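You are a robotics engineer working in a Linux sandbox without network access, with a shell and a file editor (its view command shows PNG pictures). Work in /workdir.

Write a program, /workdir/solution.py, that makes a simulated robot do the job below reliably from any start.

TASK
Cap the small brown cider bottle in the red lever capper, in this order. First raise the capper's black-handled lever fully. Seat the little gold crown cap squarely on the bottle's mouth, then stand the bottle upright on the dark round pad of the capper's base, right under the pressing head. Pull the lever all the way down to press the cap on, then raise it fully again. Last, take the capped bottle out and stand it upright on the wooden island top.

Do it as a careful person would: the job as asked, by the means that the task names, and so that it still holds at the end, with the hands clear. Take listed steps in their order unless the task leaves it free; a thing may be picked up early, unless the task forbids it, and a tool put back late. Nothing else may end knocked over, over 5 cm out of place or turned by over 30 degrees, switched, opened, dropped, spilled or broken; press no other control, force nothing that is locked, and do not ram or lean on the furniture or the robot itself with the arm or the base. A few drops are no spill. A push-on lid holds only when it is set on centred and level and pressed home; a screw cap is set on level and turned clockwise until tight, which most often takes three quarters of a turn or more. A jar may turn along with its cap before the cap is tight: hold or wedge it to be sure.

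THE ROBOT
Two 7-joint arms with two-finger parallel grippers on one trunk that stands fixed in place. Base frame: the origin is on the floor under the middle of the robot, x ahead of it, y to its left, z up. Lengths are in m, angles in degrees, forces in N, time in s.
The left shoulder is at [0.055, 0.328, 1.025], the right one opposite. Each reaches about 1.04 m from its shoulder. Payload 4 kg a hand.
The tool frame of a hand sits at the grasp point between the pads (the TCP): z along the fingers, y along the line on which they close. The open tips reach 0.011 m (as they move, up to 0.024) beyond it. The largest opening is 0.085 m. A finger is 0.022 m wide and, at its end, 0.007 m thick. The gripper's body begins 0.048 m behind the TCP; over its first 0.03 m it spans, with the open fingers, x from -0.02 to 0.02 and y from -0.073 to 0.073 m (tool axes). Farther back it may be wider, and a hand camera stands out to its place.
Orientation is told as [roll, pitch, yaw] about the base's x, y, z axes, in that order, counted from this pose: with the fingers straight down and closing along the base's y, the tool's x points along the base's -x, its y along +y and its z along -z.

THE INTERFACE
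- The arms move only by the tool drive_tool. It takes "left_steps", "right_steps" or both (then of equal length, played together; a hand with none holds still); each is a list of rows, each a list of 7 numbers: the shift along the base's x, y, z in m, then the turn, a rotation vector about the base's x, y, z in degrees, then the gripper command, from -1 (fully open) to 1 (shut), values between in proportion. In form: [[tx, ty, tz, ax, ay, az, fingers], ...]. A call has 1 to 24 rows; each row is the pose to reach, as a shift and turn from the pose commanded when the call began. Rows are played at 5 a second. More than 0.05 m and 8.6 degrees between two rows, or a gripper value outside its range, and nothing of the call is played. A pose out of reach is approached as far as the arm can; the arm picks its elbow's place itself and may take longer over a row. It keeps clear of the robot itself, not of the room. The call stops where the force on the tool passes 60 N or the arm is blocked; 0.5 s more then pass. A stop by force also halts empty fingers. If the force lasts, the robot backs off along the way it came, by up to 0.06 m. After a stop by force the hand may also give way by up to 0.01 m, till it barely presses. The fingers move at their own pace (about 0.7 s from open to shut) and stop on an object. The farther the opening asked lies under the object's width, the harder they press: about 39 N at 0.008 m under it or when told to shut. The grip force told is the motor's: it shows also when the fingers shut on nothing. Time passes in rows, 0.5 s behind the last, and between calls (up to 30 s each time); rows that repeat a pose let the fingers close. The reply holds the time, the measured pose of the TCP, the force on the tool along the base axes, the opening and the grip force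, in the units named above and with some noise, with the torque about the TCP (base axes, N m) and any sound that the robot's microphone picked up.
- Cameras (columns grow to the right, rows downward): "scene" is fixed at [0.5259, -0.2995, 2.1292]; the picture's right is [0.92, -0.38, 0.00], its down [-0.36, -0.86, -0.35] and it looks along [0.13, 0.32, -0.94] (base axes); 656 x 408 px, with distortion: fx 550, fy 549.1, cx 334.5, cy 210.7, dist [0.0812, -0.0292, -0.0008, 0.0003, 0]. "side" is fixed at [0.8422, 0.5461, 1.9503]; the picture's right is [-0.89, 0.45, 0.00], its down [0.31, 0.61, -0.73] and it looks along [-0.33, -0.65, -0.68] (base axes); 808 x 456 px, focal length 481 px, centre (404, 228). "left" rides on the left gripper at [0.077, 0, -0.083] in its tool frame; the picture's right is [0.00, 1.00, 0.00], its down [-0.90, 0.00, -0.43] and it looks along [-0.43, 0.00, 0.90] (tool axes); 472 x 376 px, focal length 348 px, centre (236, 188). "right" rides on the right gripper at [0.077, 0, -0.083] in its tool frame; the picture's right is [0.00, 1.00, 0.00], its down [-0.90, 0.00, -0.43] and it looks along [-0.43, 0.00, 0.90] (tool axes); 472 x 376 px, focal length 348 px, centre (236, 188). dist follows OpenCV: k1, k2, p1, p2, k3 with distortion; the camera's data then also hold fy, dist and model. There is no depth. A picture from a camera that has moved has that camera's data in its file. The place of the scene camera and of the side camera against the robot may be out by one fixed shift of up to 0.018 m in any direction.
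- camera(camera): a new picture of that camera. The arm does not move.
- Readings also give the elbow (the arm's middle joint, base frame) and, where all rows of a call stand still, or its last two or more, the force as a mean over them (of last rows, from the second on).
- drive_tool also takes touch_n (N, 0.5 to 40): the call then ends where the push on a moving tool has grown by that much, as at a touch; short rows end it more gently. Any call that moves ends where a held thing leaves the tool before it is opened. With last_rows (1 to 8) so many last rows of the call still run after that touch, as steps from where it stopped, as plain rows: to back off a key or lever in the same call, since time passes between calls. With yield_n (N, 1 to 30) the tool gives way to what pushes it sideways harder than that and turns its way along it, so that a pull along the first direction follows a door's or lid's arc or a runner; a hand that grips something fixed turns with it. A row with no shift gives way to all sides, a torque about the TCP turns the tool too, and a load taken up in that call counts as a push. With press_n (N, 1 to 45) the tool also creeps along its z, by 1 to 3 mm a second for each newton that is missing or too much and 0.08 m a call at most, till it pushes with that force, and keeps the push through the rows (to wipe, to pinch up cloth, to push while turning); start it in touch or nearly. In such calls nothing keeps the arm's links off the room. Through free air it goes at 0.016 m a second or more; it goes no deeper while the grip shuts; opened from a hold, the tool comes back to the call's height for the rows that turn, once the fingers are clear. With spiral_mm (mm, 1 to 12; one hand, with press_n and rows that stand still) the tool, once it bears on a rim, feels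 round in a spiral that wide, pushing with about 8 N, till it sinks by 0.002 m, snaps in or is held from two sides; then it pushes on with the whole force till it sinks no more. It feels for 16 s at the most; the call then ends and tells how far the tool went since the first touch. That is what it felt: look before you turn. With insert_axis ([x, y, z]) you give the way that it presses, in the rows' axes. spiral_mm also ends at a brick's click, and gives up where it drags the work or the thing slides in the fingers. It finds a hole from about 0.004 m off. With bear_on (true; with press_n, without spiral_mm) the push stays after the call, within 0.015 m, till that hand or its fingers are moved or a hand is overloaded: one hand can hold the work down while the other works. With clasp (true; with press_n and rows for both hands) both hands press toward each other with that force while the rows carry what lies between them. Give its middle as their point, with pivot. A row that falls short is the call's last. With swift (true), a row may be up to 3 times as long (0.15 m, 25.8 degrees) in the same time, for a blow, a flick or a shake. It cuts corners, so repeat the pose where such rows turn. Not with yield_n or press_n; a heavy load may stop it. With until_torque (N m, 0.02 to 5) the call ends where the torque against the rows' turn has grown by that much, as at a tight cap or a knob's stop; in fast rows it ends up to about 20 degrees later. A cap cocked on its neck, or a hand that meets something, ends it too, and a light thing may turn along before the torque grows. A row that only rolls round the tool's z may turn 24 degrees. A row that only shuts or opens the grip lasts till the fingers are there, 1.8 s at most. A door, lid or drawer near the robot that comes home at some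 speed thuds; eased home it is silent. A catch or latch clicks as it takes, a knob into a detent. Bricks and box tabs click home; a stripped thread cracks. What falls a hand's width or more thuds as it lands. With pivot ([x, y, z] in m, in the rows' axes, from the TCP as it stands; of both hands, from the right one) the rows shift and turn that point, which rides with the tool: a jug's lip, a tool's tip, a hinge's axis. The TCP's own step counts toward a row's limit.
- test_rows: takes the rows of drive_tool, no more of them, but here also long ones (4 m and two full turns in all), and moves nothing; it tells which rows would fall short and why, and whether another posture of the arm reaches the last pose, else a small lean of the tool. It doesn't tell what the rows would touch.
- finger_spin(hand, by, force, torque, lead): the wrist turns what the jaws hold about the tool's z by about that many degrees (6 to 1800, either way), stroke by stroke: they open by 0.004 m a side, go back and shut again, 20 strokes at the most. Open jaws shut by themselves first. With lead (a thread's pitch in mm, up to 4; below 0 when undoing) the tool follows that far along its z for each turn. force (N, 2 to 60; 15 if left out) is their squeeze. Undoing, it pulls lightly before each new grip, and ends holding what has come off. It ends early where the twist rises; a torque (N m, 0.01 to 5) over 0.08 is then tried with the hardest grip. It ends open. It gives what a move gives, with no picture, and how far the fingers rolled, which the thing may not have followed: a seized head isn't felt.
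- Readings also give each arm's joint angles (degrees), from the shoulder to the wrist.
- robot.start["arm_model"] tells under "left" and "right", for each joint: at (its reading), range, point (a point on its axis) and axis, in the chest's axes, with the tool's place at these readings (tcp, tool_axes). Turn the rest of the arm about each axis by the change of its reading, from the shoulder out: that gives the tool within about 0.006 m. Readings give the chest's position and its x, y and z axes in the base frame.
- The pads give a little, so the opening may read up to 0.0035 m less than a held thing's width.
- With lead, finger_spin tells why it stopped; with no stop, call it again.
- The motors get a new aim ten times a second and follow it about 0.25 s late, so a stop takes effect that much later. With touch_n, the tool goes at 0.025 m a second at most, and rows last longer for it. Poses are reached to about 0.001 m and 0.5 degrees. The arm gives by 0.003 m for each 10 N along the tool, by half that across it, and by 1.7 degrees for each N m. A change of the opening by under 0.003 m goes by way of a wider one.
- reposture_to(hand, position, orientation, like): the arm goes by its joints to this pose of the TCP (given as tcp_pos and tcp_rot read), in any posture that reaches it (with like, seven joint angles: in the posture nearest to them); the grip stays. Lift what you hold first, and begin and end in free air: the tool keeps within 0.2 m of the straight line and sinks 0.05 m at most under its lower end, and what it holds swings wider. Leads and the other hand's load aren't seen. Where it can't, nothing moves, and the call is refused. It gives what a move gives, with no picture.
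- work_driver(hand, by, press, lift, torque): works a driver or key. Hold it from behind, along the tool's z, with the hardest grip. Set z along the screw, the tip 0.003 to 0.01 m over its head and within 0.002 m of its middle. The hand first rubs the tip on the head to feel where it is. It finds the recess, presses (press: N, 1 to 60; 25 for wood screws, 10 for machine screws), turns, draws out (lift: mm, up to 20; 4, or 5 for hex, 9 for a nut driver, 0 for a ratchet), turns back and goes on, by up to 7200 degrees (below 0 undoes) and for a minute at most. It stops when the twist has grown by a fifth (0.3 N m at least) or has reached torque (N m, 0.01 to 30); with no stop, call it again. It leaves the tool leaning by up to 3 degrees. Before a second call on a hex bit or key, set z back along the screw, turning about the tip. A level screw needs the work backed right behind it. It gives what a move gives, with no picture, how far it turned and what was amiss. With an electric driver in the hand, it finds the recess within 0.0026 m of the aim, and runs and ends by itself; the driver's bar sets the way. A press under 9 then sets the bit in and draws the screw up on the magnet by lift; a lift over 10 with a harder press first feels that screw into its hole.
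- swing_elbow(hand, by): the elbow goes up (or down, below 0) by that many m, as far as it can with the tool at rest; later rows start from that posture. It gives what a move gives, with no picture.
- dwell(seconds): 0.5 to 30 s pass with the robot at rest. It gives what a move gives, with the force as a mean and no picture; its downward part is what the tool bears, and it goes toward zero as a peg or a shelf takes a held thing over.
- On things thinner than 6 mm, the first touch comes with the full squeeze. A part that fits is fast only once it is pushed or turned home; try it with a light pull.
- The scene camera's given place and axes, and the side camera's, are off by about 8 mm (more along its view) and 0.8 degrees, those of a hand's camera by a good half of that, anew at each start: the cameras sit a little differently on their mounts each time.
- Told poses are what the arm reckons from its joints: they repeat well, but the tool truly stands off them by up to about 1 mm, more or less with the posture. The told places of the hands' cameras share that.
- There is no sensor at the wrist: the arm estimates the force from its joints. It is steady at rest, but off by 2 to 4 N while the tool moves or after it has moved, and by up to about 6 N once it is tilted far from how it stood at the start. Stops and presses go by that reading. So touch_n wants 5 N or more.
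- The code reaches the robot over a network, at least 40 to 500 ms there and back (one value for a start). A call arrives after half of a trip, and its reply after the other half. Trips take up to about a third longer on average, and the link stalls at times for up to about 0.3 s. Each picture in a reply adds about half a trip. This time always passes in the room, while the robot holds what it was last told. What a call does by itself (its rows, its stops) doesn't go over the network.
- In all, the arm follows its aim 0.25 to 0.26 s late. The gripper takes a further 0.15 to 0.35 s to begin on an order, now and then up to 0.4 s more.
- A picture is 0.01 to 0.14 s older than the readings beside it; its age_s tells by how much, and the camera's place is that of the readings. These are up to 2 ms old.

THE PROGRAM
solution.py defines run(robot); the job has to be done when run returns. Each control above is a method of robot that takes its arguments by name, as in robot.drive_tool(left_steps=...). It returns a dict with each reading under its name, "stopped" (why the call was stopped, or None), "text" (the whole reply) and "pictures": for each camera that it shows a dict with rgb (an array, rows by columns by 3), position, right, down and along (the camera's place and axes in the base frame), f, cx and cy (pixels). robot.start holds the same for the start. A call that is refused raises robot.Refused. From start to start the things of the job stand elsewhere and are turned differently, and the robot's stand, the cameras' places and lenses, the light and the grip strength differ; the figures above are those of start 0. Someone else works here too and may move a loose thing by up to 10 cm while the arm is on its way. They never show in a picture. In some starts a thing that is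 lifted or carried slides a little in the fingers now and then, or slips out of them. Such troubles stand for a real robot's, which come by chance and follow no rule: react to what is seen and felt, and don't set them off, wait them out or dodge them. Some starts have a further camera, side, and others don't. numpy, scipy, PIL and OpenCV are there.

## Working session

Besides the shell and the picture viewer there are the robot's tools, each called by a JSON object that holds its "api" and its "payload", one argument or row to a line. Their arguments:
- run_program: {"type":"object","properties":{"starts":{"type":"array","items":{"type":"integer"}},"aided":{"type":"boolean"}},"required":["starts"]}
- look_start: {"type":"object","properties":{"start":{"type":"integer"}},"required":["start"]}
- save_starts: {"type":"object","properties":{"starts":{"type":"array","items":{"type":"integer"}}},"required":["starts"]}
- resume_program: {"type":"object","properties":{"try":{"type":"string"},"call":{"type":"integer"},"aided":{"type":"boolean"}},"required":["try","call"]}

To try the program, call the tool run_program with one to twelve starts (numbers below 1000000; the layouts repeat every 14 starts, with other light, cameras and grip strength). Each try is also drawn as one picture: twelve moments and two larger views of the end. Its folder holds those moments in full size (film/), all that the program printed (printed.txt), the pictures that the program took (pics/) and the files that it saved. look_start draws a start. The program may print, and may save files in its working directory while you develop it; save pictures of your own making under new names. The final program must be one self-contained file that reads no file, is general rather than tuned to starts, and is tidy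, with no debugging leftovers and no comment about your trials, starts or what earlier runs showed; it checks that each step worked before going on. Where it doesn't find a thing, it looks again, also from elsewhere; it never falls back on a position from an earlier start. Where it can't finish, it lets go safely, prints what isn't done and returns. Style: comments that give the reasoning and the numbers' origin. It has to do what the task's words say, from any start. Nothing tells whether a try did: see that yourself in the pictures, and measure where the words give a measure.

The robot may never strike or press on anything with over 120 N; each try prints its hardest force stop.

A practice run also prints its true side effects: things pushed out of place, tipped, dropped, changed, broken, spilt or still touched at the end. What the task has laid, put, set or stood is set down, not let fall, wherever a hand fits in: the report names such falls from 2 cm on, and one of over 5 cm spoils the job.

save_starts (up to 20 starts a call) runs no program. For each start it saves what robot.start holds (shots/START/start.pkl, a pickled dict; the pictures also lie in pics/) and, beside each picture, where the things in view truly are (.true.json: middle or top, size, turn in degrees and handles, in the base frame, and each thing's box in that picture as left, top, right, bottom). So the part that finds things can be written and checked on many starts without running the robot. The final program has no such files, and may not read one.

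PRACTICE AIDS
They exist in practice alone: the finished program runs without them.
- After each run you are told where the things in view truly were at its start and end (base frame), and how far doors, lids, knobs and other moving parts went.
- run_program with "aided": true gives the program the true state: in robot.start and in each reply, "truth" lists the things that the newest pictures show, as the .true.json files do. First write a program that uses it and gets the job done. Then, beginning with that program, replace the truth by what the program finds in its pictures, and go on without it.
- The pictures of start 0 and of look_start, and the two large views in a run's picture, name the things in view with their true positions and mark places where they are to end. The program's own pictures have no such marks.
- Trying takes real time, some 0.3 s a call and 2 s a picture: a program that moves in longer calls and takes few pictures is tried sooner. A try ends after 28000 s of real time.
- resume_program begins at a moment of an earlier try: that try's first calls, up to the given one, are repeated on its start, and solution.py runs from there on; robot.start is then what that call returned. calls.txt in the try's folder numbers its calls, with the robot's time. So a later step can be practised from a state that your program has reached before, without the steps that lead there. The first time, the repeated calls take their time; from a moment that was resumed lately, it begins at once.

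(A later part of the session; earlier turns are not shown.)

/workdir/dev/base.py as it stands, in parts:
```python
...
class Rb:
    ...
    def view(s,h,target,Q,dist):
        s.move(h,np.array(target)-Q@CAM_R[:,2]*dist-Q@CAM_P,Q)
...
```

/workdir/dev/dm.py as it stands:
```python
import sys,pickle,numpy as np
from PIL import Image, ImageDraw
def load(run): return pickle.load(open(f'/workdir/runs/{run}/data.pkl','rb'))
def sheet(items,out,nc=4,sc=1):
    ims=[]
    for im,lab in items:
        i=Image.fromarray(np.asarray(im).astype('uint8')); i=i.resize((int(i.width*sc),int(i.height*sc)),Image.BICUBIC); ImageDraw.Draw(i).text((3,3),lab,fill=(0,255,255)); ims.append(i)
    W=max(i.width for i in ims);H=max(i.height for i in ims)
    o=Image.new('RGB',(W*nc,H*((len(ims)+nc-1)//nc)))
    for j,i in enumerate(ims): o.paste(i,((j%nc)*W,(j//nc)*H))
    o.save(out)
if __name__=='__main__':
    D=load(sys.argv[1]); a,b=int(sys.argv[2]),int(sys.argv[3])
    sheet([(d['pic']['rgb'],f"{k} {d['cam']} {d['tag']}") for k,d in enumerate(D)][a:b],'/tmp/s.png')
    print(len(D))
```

```bash
cd /workdir; for r in 140 141 142 143 144 145 146 149 152 153; do echo == $r; grep -E "^(carried|seated|in over|out over|press) \[" runs/013_start$r/log.txt | sed 's/(\[[^]]*\], \([-0-9.]*\)), /\1 /' | tr -d '[](),' | tr '\n' '|'; echo; done; grep -n "" runs/013_start143/calls.txt | sed -n 14,40p | cut -c1-120; grep -E "^(cap_|table)" runs/013_start141/log.txt | cut -c1-60
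```

```text
== 140
carried -88.0 0.574 0.18 1.123 0 0.606 0.166 0.98 0 0.0308 0.0852|seated -88.0 0.606 0.166 1.103 0 0.606 0.166 0.98 0 0.0504 0.0852|in over -88.0 0.769 -0.112 1.137 0 0.77 -0.111 1.014 0 0.0852 0.0616|press 3.0 0.771 -0.112 1.121 3 0.771 -0.11 1.0 0 0.0852 0.032|out over -88.0 0.607 0.165 1.137 0 0.606 0.166 1.014 0 0.0852 0.0616|
== 141
carried -88.0 0.629 -0.021 0.863 0 0.587 0.242 0.98 0 0.0215 0.0851|carried -88.0 0.554 0.255 1.123 0 0.587 0.242 0.98 0 0.0307 0.0851|seated -88.0 0.587 0.242 1.103 0 0.587 0.242 0.98 0 0.0503 0.0851|in over -88.0 0.766 -0.111 1.138 0 0.765 -0.11 1.015 0 0.0851 0.0607|press 3.0 0.765 -0.112 1.121 3 0.766 -0.111 1.0 0 0.0851 0.0333|out over -88.0 0.587 0.241 1.138 0 0.587 0.241 1.015 0 0.0851 0.0607|
== 142
carried -88.0 0.54 0.207 1.123 0 0.572 0.194 0.98 0 0.0308 0.0851|seated -88.0 0.572 0.194 1.103 0 0.572 0.194 0.98 0 0.0504 0.0851|in over -88.0 0.73 -0.144 1.138 0 0.73 -0.145 1.015 0 0.0851 0.0596|press 3.1 0.731 -0.146 1.121 3 0.731 -0.145 1.0 0 0.0851 0.0319|out over -88.0 0.572 0.194 1.138 0 0.572 0.194 1.015 0 0.0851 0.0596|
== 143
carried -88.0 0.546 0.258 1.123 0 0.578 0.247 0.98 0 0.0308 0.0853|seated -88.0 0.577 0.247 1.103 0 0.578 0.247 0.98 0 0.0504 0.0853|in over -88.0 0.803 -0.108 1.138 0 0.802 -0.109 1.015 0 0.0853 0.0601|press 2.8 0.802 -0.109 1.121 3 0.802 -0.109 1.0 0 0.0853 0.0321|out over -88.0 0.578 0.248 1.137 0 0.578 0.247 1.014 0 0.0853 0.0596|
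== 144
carried -88.0 0.553 0.201 1.123 1 0.585 0.186 0.98 0 0.0304 0.0849|seated -88.0 0.585 0.186 1.103 0 0.585 0.186 0.98 0 0.0499 0.0849|in over -88.0 0.732 -0.163 1.138 0 0.731 -0.164 1.015 0 0.0849 0.0601|press 3.1 0.732 -0.165 1.121 3 0.732 -0.165 1.0 0 0.0849 0.0332|out over -88.0 0.586 0.184 1.136 0 0.586 0.184 1.013 0 0.0849 0.0595|
== 145
carried -88.0 0.558 0.145 1.123 0 0.589 0.131 0.98 0 0.0293 0.0851|seated -88.0 0.589 0.131 1.103 0 0.589 0.131 0.98 0 0.0505 0.0851|in over -88.0 0.818 -0.16 1.138 0 0.818 -0.16 1.015 0 0.0851 0.0597|press 3.0 0.819 -0.16 1.121 3 0.818 -0.159 1.0 0 0.0851 0.0319|out over -88.0 0.59 0.132 1.137 0 0.59 0.131 1.014 0 0.0851 0.06|
== 146
carried -88.0 0.617 0.278 1.123 0 0.65 0.266 0.98 0 0.0307 0.0852|seated -88.0 0.65 0.266 1.103 0 0.65 0.266 0.98 0 0.0504 0.0852|in over -88.0 0.731 -0.102 1.138 0 0.731 -0.102 1.015 0 0.0852 0.0616|press 3.1 0.731 -0.102 1.121 3 0.731 -0.101 1.0 0 0.0852 0.0324|out over -88.0 0.651 0.265 1.137 0 0.65 0.265 1.014 0 0.0852 0.0616|
== 149
carried -88.0 0.562 0.271 1.123 0 0.595 0.257 0.98 0 0.0304 0.0851|seated -88.0 0.595 0.257 1.103 0 0.595 0.257 0.98 0 0.0499 0.0851|in over -88.0 0.678 -0.111 1.139 0 0.678 -0.111 1.016 0 0.0851 0.0614|press 3.1 0.679 -0.112 1.121 3 0.678 -0.111 1.0 0 0.0851 0.032|out over -88.0 0.596 0.256 1.138 0 0.596 0.257 1.015 0 0.0851 0.0611|
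== 152
carried -88.0 0.532 0.273 1.123 0 0.565 0.261 0.98 0 0.0297 0.0851|seated -88.0 0.565 0.26 1.103 0 0.565 0.261 0.98 0 0.0504 0.0851|in over -88.0 0.794 -0.06 1.137 0 0.794 -0.06 1.014 0 0.0851 0.0608|press 3.0 0.794 -0.061 1.121 3 0.794 -0.06 1.0 0 0.0851 0.0311|out over -88.0 0.566 0.262 1.137 0 0.565 0.262 1.014 0 0.0851 0.0613|
== 153
carried -88.0 0.538 0.15 1.123 0 0.569 0.135 0.98 0 0.03 0.0851|seated -88.0 0.569 0.136 1.103 0 0.569 0.135 0.98 0 0.0496 0.0851|in over -88.0 0.73 -0.212 1.138 0 0.73 -0.212 1.015 0 0.0851 0.0616|press 3.2 0.73 -0.212 1.121 3 0.73 -0.212 1.0 0 0.0851 0.0336|out over -88.0 0.569 0.136 1.138 0 0.569 0.135 1.015 0 0.0851 0.0616|
14:14 39.4 s drive_tool
15:15 39.6 s camera
16:16 39.9 s camera
17:17 42.5 s drive_tool
18:18 44.2 s drive_tool
19:19 44.4 s camera
20:20 45.8 s drive_tool
21:21 46.0 s camera
22:22 47.2 s drive_tool
23:23 48.6 s drive_tool
24:24 49.5 s drive_tool
25:25 49.7 s camera
26:26 52.1 s drive_tool
27:27 53.6 s drive_tool
28:28 53.8 s camera
29:29 56.1 s drive_tool
30:30 57.8 s drive_tool
31:31 58.0 s camera
32:32 59.4 s drive_tool
33:33 59.5 s camera
34:34 60.5 s drive_tool
35:35 62.0 s drive_tool
36:36 63.5 s drive_tool
37:37 63.7 s camera
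38:38 65.3 s drive_tool
39:39 66.6 s drive_tool
40:40 67.7 s drive_tool
cap_far    l t43 [ 0.535 -0.     1.025] F [-2.1  0.1 -1.3] w
cap_near   l t44 [0.534 0.    0.926] F [ 0.3 -0.7  0.5] w 0.
table      l t47 [ 0.562 -0.012  0.884] F [-1.5  0.2  2.5] w
cap_at     l t48 [ 0.561 -0.011  0.885] F [-1.5 -1.8 -0.7] w
cap_held   l t51 [ 0.562 -0.012  0.916] F [-0.3 -2.  -1.2] w
cap_far    l t59 [ 0.599 -0.01   1.024] F [-1.4 -0.4 -1.4] w
cap_near   l t60 [ 0.598 -0.009  0.926] F [-2.1 -0.3  0.3] w
table      l t63 [ 0.627 -0.02   0.884] F [-0.1  1.   3.3] w
cap_at     l t64 [ 0.626 -0.02   0.885] F [-0.7 -0.5 -0.2] w
cap_held   l t67 [ 0.627 -0.02   0.916] F [-0.7 -0.4 -2.4] w
```

```bash
cd /workdir; cat > dev/tagsheet.py <<'E'
import sys,glob,pickle
sys.path.insert(0,'/workdir/dev')
from dm import *
cam,tag=sys.argv[1:3]; items=[]
for f in sorted(glob.glob('/workdir/runs/01[23]*/data.pkl')):
    for d in pickle.load(open(f,'rb')):
        if d['cam']==cam and d['tag']==tag: items.append((d['pic']['rgb'],f.split('/')[-2])); break
sheet(items[-12:],sys.argv[3])
E
python dev/tagsheet.py left survey /tmp/s1.png; python dev/tagsheet.py right survey /tmp/s2.png
```

```text
(no output)
```

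View /tmp/s1.png

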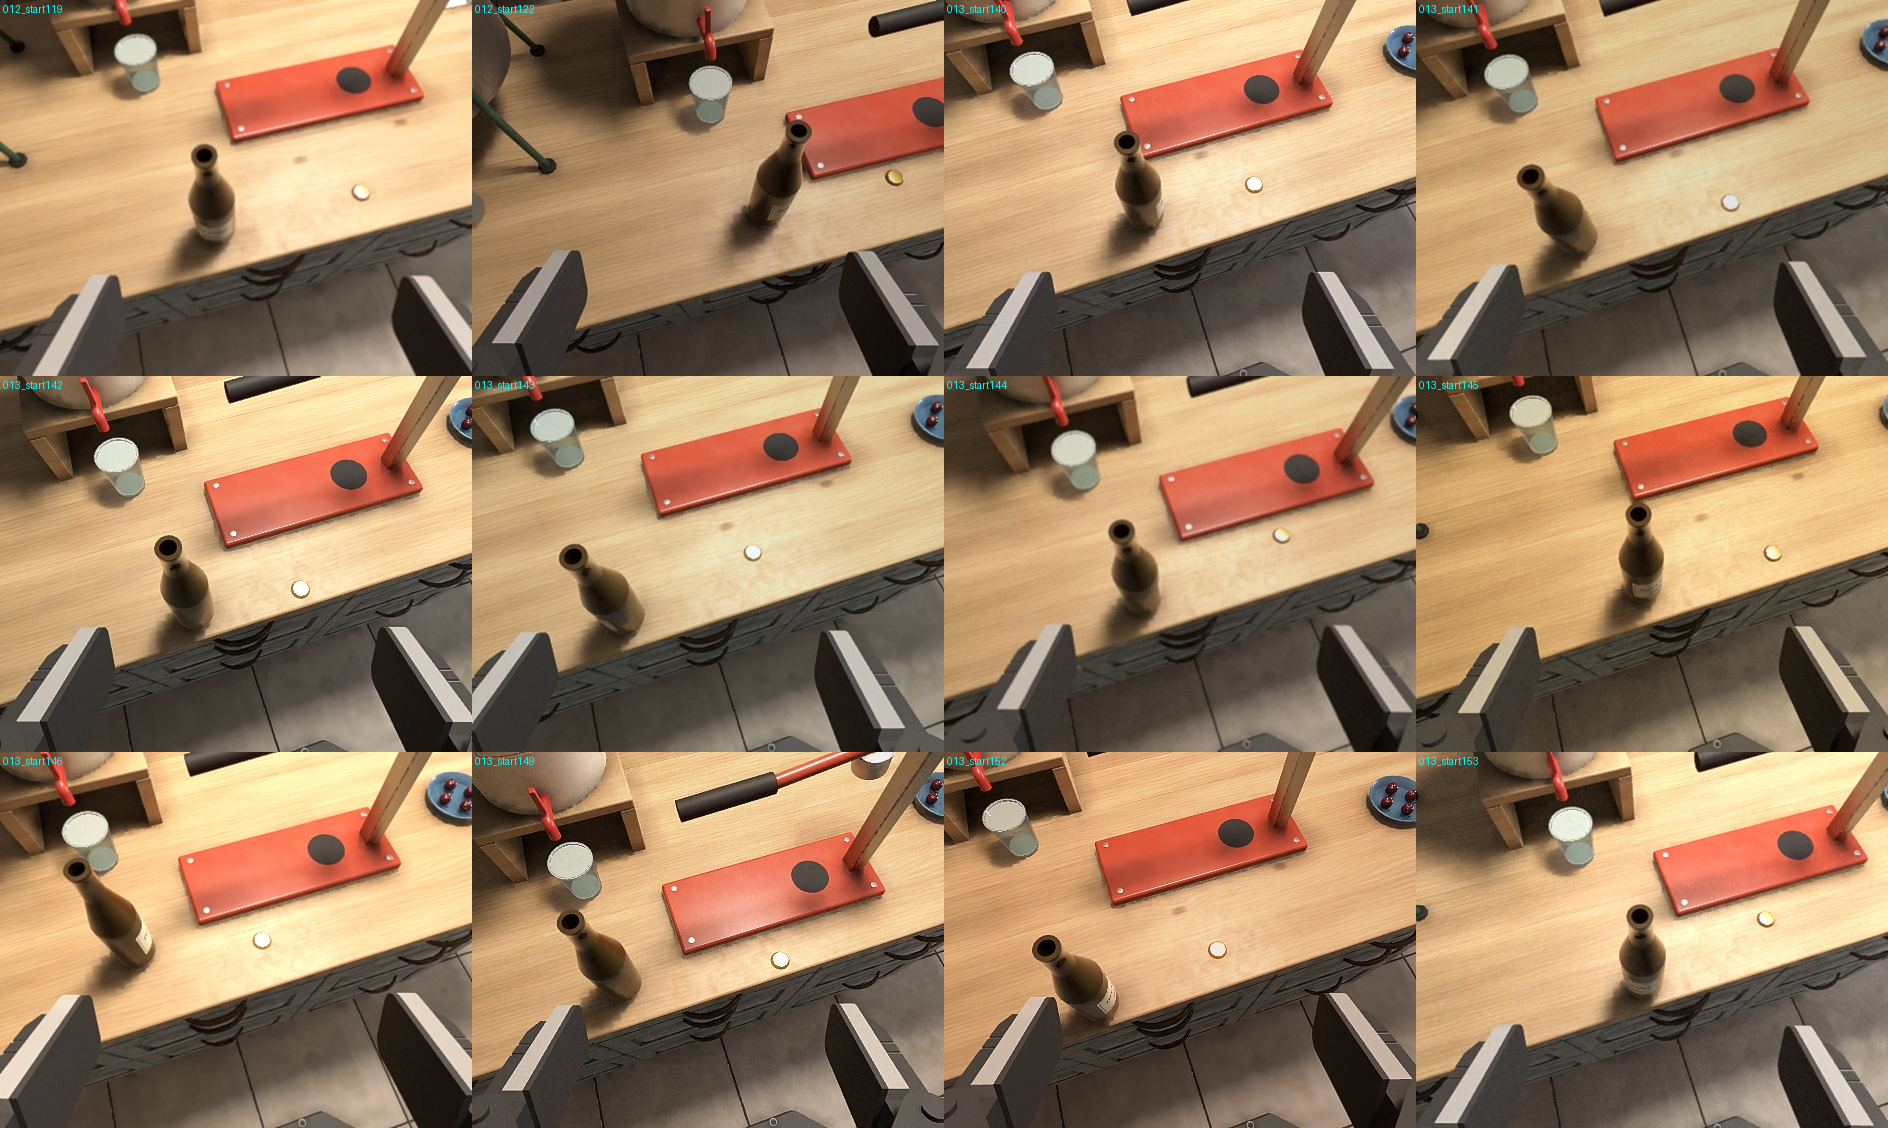

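View /tmp/s2.png

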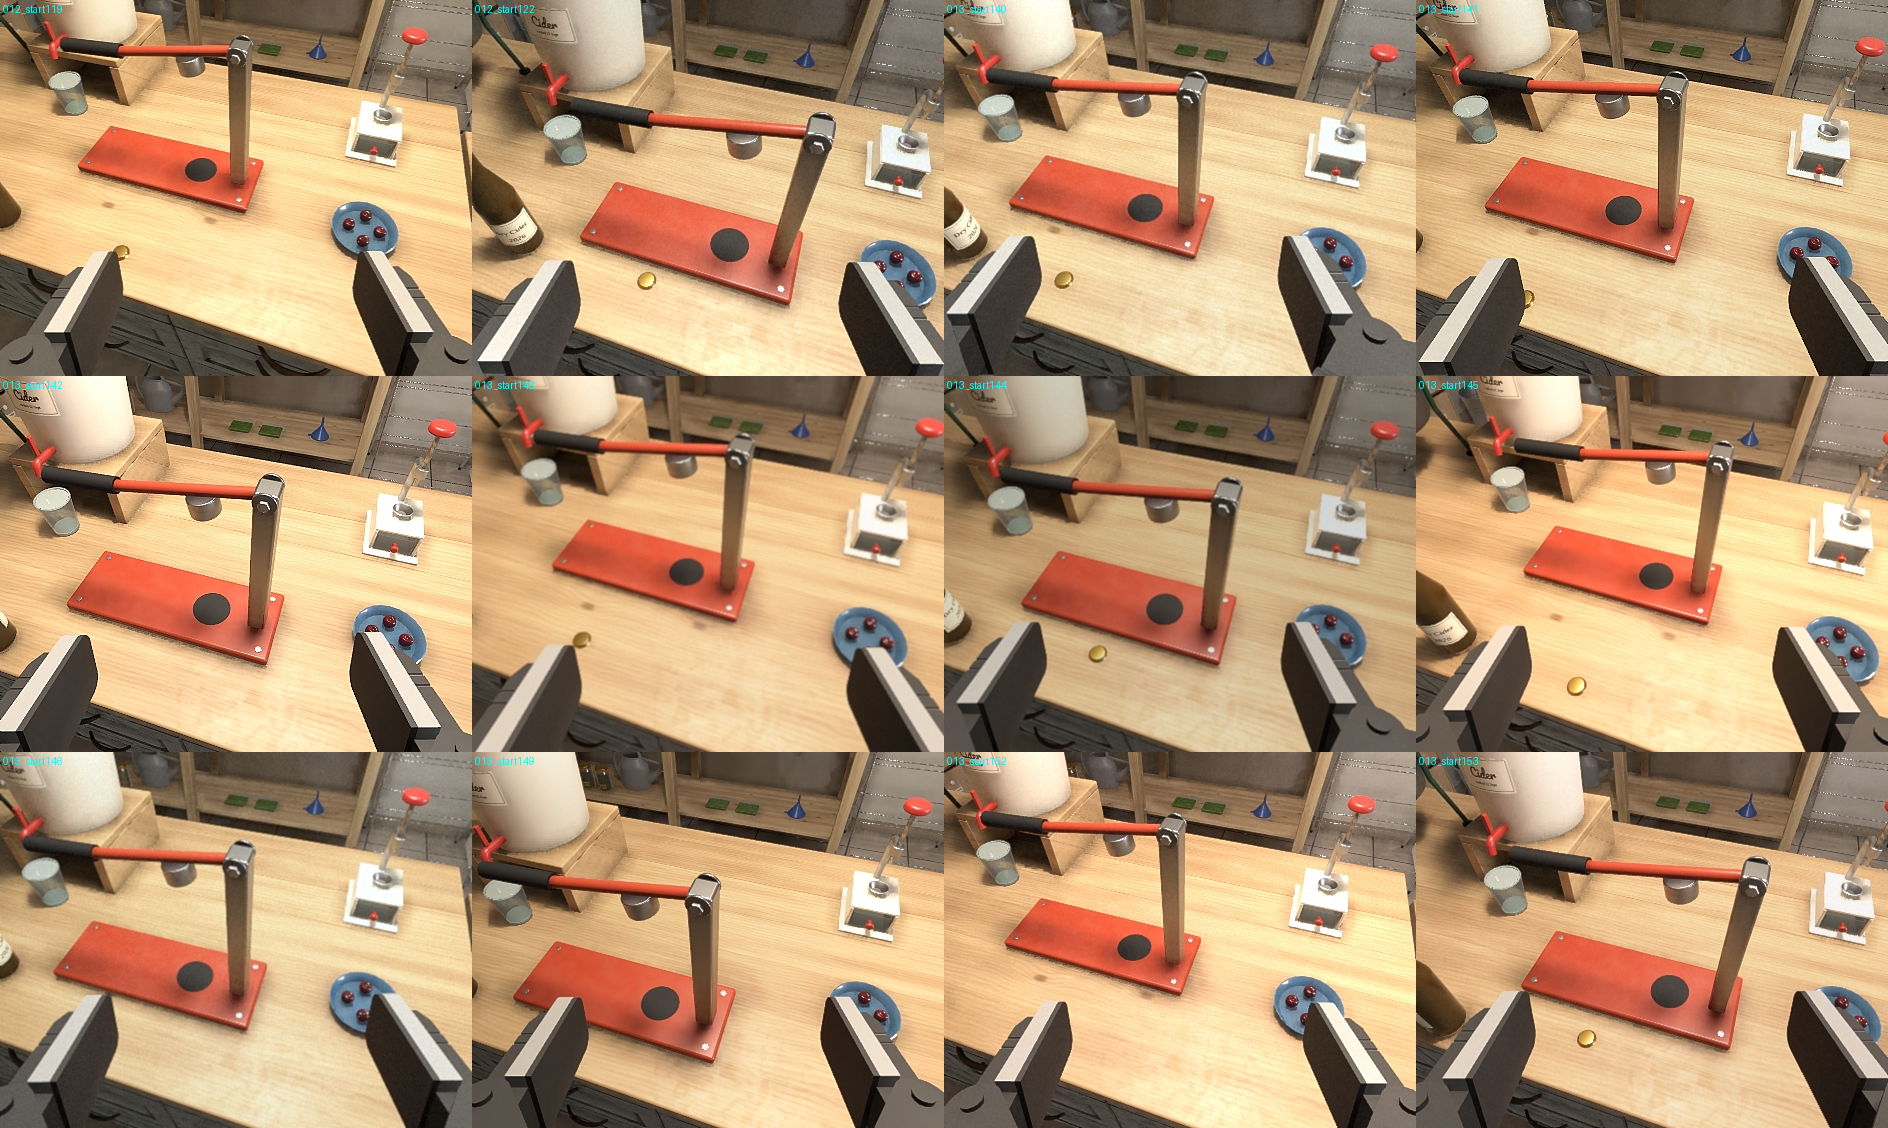

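```bash
cd /workdir; python - <<'E'
import pickle,glob,numpy as np
from scipy.spatial.transform import Rotation as Rot
np.set_printoptions(precision=2,suppress=True,linewidth=200)
a=np.radians(25.5); CR=np.column_stack([[0,1,0],[-np.cos(a),0,-np.sin(a)],[-np.sin(a),0,np.cos(a)]])
for f in sorted(glob.glob('runs/013*/data.pkl'))[:4]:
    D=pickle.load(open(f,'rb'))
    for h in ('left','right'):
        M=[]
        for d in D:
            if d['cam']!=h: continue
            p=d['pic']; r=d['read']; Q=Rot.from_euler('xyz',r[h+'_tcp_rot'],degrees=True).as_matrix()@np.diag([-1,1,-1.]); C=np.column_stack([p['right'],p['down'],p['along']])
            M.append(np.r_[Q.T@(np.array(p['position'])-r[h+'_tcp_pos'])*1000,Rot.from_matrix(CR.T@Q.T@C).as_rotvec(degrees=True)])
        M=np.array(M); print(f[5:17],h,'first',M[0],'mean',M.mean(0),'sd',M.std(0))
print({k:v for k,v in p.items() if k!='rgb'})
E
python - <<'E'
import sys; sys.path.insert(0,'/workdir/dev')
from dm import *
it=[]
def get(run,cam,tag,box,sc):
    d=[d for d in load(run) if d['cam']==cam and d['tag']==tag][0]; x0,y0,x1,y1=box
    it.append((np.array(Image.fromarray(d['pic']['rgb'][y0:y1,x0:x1]).resize(((x1-x0)*sc,(y1-y0)*sc),Image.BICUBIC)),run+tag))
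for run in ('012_start109','013_start145'):
    get(run,'left','mouth_near',(176,115,296,235),4); get(run,'left','cap_near',(176,115,296,235),4); get(run,'left','seated',(176,105,296,225),4); get(run,'left','mouth_near',(176,205,296,325),4)
get('012_start109','right','in_near0',(196,10,276,90),6);get('013_start145','right','in_near0',(196,20,276,100),6)
get('012_start109','right','survey',(160,190,280,310),4);get('013_start145','right','pad',(150,170,390,376),2)
sheet(it,'/tmp/s1.png')
E
```

```text
013_start140 left first [ 76.9   -0.5  -82.7    0.12  -0.01   0.06] mean [ 76.77   0.18 -82.25  -0.1    0.06   0.03] sd [0.21 0.37 0.57 0.07 0.12 0.05]
013_start140 right first [ 76.55  -0.77 -84.13   0.14  -0.     0.11] mean [ 78.02   0.98 -82.87  -0.03   0.03   0.1 ] sd [0.47 0.42 0.66 0.06 0.06 0.04]
013_start141 left first [ 77.16  -0.44 -82.53  -0.08   0.11   0.03] mean [ 76.55   0.51 -82.51   0.02  -0.07  -0.05] sd [0.3  0.36 0.32 0.06 0.06 0.06]
013_start141 right first [ 76.66  -0.97 -84.13   0.01   0.08   0.01] mean [ 77.8    0.82 -83.32   0.08  -0.06   0.02] sd [0.45 0.46 0.55 0.04 0.06 0.04]
013_start142 left first [ 76.1    0.   -82.6   -0.03  -0.04  -0.03] mean [ 77.03  -0.15 -82.47   0.06   0.04   0.01] sd [0.33 0.43 0.32 0.04 0.04 0.03]
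013_start142 right first [ 75.95   0.33 -84.13  -0.05  -0.01  -0.01] mean [ 77.92  -0.09 -82.43   0.07   0.04  -0.06] sd [0.57 0.68 0.5  0.08 0.07 0.06]
013_start143 left first [ 77.5   -0.3  -82.3    0.05  -0.09  -0.14] mean [ 76.17   0.6  -82.75   0.08   0.07  -0.11] sd [0.54 0.41 0.3  0.03 0.06 0.06]
013_start143 right first [ 77.65  -1.   -84.84  -0.01  -0.08  -0.06] mean [ 78.27   0.7  -84.05   0.03  -0.01  -0.1 ] sd [0.45 0.67 0.6  0.07 0.04 0.05]
{'position': array([0.42, 0.07, 1.29]), 'right': array([ 0.74, -0.67,  0.  ]), 'down': array([-0.37, -0.41, -0.83]), 'along': array([ 0.56,  0.62, -0.55]), 'f': 347.5, 'cx': 236.0, 'cy': 188.0, 'age_s': 0.02}
```

View /tmp/s1.png

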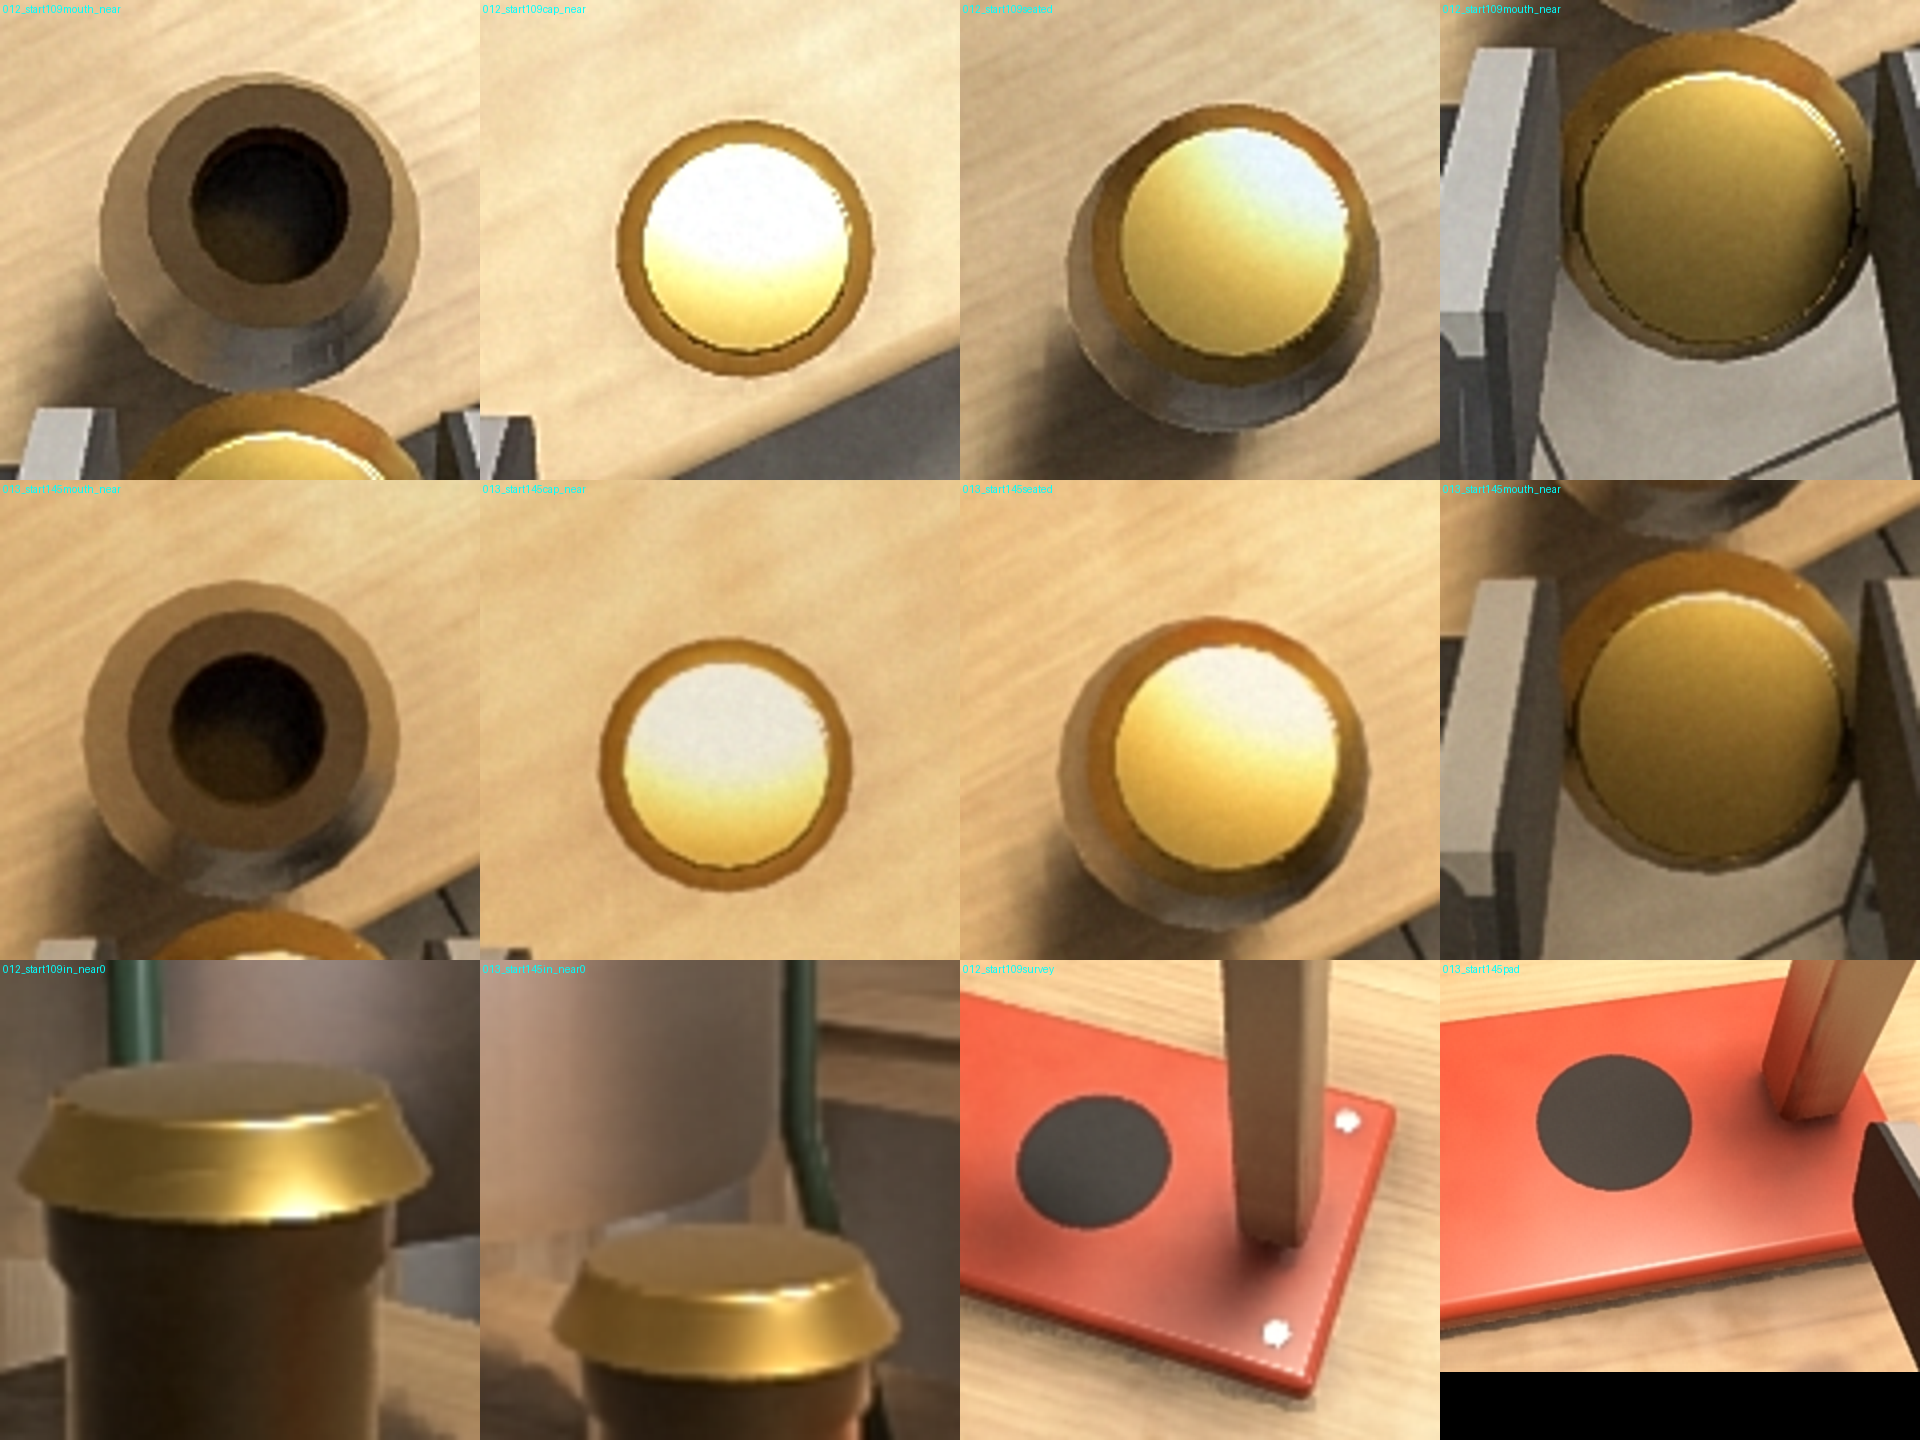

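```bash
cd /workdir; cat > sol/core.py <<'E'
import cv2
import numpy as np
from scipy.ndimage import gaussian_filter1d
from scipy.spatial.transform import Rotation

UP = np.array([0.0, 0.0, 1.0])
DOWNWARD = np.diag([-1.0, 1.0, -1.0])


def turn(vector):
    return Rotation.from_rotvec(vector).as_matrix()


def heading(azimuth):
    return np.array([np.cos(np.radians(azimuth)), np.sin(np.radians(azimuth)), 0.0])


def unit(vectors):
    return vectors / (np.linalg.norm(vectors, axis=-1, keepdims=True) + 1e-12)


def sample(image, pixels):
    flat = np.asarray(pixels, np.float32).reshape(-1, 2)
    rows = -(-len(flat) // 1024)
    padded = np.resize(flat, (rows, 1024, 2))
    values = cv2.remap(image, padded, None, cv2.INTER_LINEAR, borderMode=cv2.BORDER_REPLICATE)
    return values.reshape(rows * 1024, -1)[:len(flat)].reshape(pixels.shape[:-1] + image.shape[2:])


class View:
    def __init__(self, picture, place, axes):
        self.rgb = picture["rgb"].astype(np.float32)
        self.focal = picture["f"]
        self.centre = np.array([picture["cx"], picture["cy"]]) - 0.5
        self.place, self.axes = place, axes
        self.free = np.zeros(self.rgb.shape[:2], np.float32)
        self.free[2:-2, 2:-2] = 1

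    def pixels(self, points):
        local = (points - self.place) @ self.axes
        return self.centre + self.focal * local[..., :2] / np.maximum(local[..., 2:], 1e-3)

    def shows(self, pixels):
        return sample(self.free, pixels) > 0.99

    def normals(self, points, along):
        tangent = unit(self.pixels(points + 1e-4 * along) - self.pixels(points))
        return np.stack([tangent[..., 1], -tangent[..., 0]], axis=-1)


def nearest_edges(view, pixels, normals, shades, reach):
    steps = np.arange(-reach - 3, reach + 3.01, 0.5)
    tangents = normals[:, ::-1] * [-1, 1]
    lines = pixels[:, None] + steps[:, None] * normals[:, None]
    profiles = sum(sample(view.rgb, lines + side * tangents[:, None]) for side in (-1, 0, 1)) / 3
    slopes = 2 * gaussian_filter1d(profiles, 1.6, axis=1, order=1)
    signed = np.einsum("nkc,nc->nk", slopes, shades)
    strength = np.where(shades.any(axis=1)[:, None], signed, np.linalg.norm(slopes, axis=2) / np.sqrt(3))
    before, here, after = strength[:, :-2], strength[:, 1:-1], strength[:, 2:]
    steps = steps[1:-1]
    peaks = (here >= before) & (here > after) & (np.abs(steps) <= reach)
    merit = np.where(peaks, here * np.exp(-0.5 * (steps / reach) ** 2), 0)
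    best = np.arange(len(pixels)), merit.argmax(axis=1)
    curve = np.minimum(before[best] - 2 * here[best] + after[best], -1e-6)
    offsets = steps[best[1]] + 0.25 * np.clip((before[best] - after[best]) / curve, -1, 1)
    return offsets, np.where(merit[best] > 0, here[best], 0)
E
cat > dev/lab.py <<'E'
import sys,glob,pickle,os
sys.path.insert(0,'/workdir/dev'); sys.path.insert(0,'/workdir/sol')
from dm import sheet,load
import numpy as np, cv2
from scipy.spatial.transform import Rotation
np.set_printoptions(precision=2,suppress=True,linewidth=220)
RUNS=[f.split('/')[-2] for f in sorted(glob.glob('/workdir/runs/01[23]*/data.pkl'))]
def toolpose(d):
    h=d['cam']; r=d['read']; return np.array(r[h+'_tcp_pos']),Rotation.from_euler('xyz',r[h+'_tcp_rot'],degrees=True).as_matrix()@np.diag([-1,1,-1.])
a=np.radians(25.5); CR=np.column_stack([[0,1,0],[-np.cos(a),0,-np.sin(a)],[-np.sin(a),0,np.cos(a)]]); CP=np.array([0.077,0,-0.083])
def draw(rgb,px,sc=3,cols=None,box=None):
    im=cv2.resize(np.asarray(rgb).astype('uint8'),None,fx=sc,fy=sc,interpolation=cv2.INTER_CUBIC)
    for k,p in enumerate(px):
        if np.abs(p).max()<2000: cv2.circle(im,tuple(np.round(((p+.5)*sc-.5)*16).astype(int).tolist()),16,(0,255,255) if cols is None or cols[k] else (255,0,255),-1,cv2.LINE_AA,4)
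    if box: im=im[box[1]*sc:box[3]*sc,box[0]*sc:box[2]*sc]
    return im
E
cat > dev/g1.py <<'E'
from lab import *
from core import *
GREY=np.ones(3)/3
def seg(a,b,n,shade=(0,0,0)):
    a,b=np.array(a,float),np.array(b,float); t=(np.arange(n)[:,None]+.5)/n
    return np.hstack([a+(b-a)*t,np.tile(unit(b-a),(n,1)),np.tile(shade,(n,1))])
G0=dict(a=0.011,y0=0.0425,y1=0.0442,y2=0.050,z0=-0.0265,z1=0.011,a2=-0.011,z2=0.011,y3=0.0425,y1b=0.0442,y2b=0.050)
def fingers(g):
    out=[]
    a,y0,y1,y2,z0,z1,a2,z2,y3,y1b,y2b=[g[k] for k in G0]
    for s in (-1,1):
        out+=[seg((a,s*y1b,z0+.001),(a,s*y1,z1-.001),24,-s*GREY),seg((a,s*y2b,z0+.001),(a,s*y2,z1-.001),20),
          seg((a,s*(y0+.001),z1),(a,s*(y2-.001),z1),8),seg((a,s*(y1+.001),z0),(a,s*(y2-.001),z0),8),
          seg((0.007,s*y0,z2),(-0.006,s*y0,z2),8),seg((a2,s*y3,z0+.002),(a2,s*y3,z1-.007),12)]
    return np.vstack(out)
def coarse(view,m):
    grey=cv2.GaussianBlur(view.rgb,(0,0),1.3); gx,gy=cv2.Sobel(grey,-1,1,0)/8,cv2.Sobel(grey,-1,0,1)/8
    n=view.normals(m[:,:3],m[:,3:6]); best=np.zeros(3)
    for span,step in ((0.012,0.0008),(0.0008,0.0002)):
        r=np.arange(-span,span+1e-9,step); S=best+np.stack(np.meshgrid(r,r,r),-1).reshape(-1,3); sc=[]
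        for part in np.array_split(S,10):
            px=view.pixels(m[None,:,:3]-part[:,None]); g=sample(gx,px)*n[:,:1]+sample(gy,px)*n[:,1:]
            st=np.where(m[:,6:].any(1),(g*m[:,6:]).sum(-1),np.linalg.norm(g,axis=-1)/3**.5)
            sc.append((np.tanh(st/12)*view.shows(px)).mean(1))
        sc=np.concatenate(sc); best=S[sc.argmax()]
    return best,sc.max()
if __name__=='__main__':
    it=[]; M={}
    for run in RUNS:
        D=load(run)
        for h in ('left','right'):
            d=[d for d in D if d['cam']==h and d['tag']=='survey'][0]
            v=View(d['pic'],CP,CR); m=fingers(G0); s,sc=coarse(v,m); print(run,h,s*1000,round(sc,2)); M[run,h]=np.r_[s,0,0,0]
            v.place=CP+s; it.append((draw(v.rgb,v.pixels(m[:,:3]),2,box=(0,220,472,376)),run+h))
    sheet(it[:12],'/tmp/s1.png',2); pickle.dump(M,open('/workdir/dev/m0.pkl','wb'))
E
cd dev; time python g1.py
```

```text
012_start109 left [-3.4 -3.2 -3. ] 0.79
012_start109 right [-1.4  0.6  8.6] 0.73
012_start119 left [ 1.2 -7.  12. ] 0.53
012_start119 right [ 5.2 -0.8 -7.2] 0.81
012_start122 left [-1.8 -1.6  2.2] 0.72
012_start122 right [-0.8 -0.4  6. ] 0.77
013_start140 left [6.4 0.  2.2] 0.72
013_start140 right [-1.8  7.4 -6.4] 0.84
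013_start141 left [2.4 1.  2.4] 0.71
013_start141 right [-3.  -1.6  7.4] 0.73
013_start142 left [-3.2 -2.2  3.8] 0.71
013_start142 right [0.2 4.  3.8] 0.73
013_start143 left [-2.   7.2  4.8] 0.64
013_start143 right [ 0.2 -1.8 10.8] 0.63
013_start144 left [ 1.2 -5.8 -3. ] 0.73
013_start144 right [ 2.   5.8 -6.2] 0.81
013_start145 left [ 2.2 -3.  -3.2] 0.75
013_start145 right [ 1.   0.2 -2.6] 0.79
013_start146 left [-10.4  -1.2  11. ] 0.59
013_start146 right [-3.  -2.2 -0.8] 0.82
013_start149 left [ 3.2  0.4 -3.8] 0.74
013_start149 right [ 2.2  1.4 -7. ] 0.84
013_start152 left [-3.6 -3.  -0.8] 0.67
013_start152 right [ 4.2 -2.6 -7. ] 0.8
013_start153 left [ 5.4 -0.4  3.8] 0.71
013_start153 right [-5.2 -3.2  0.6] 0.82
real	0m23.793s
user	0m23.585s
sys	0m2.763s
```

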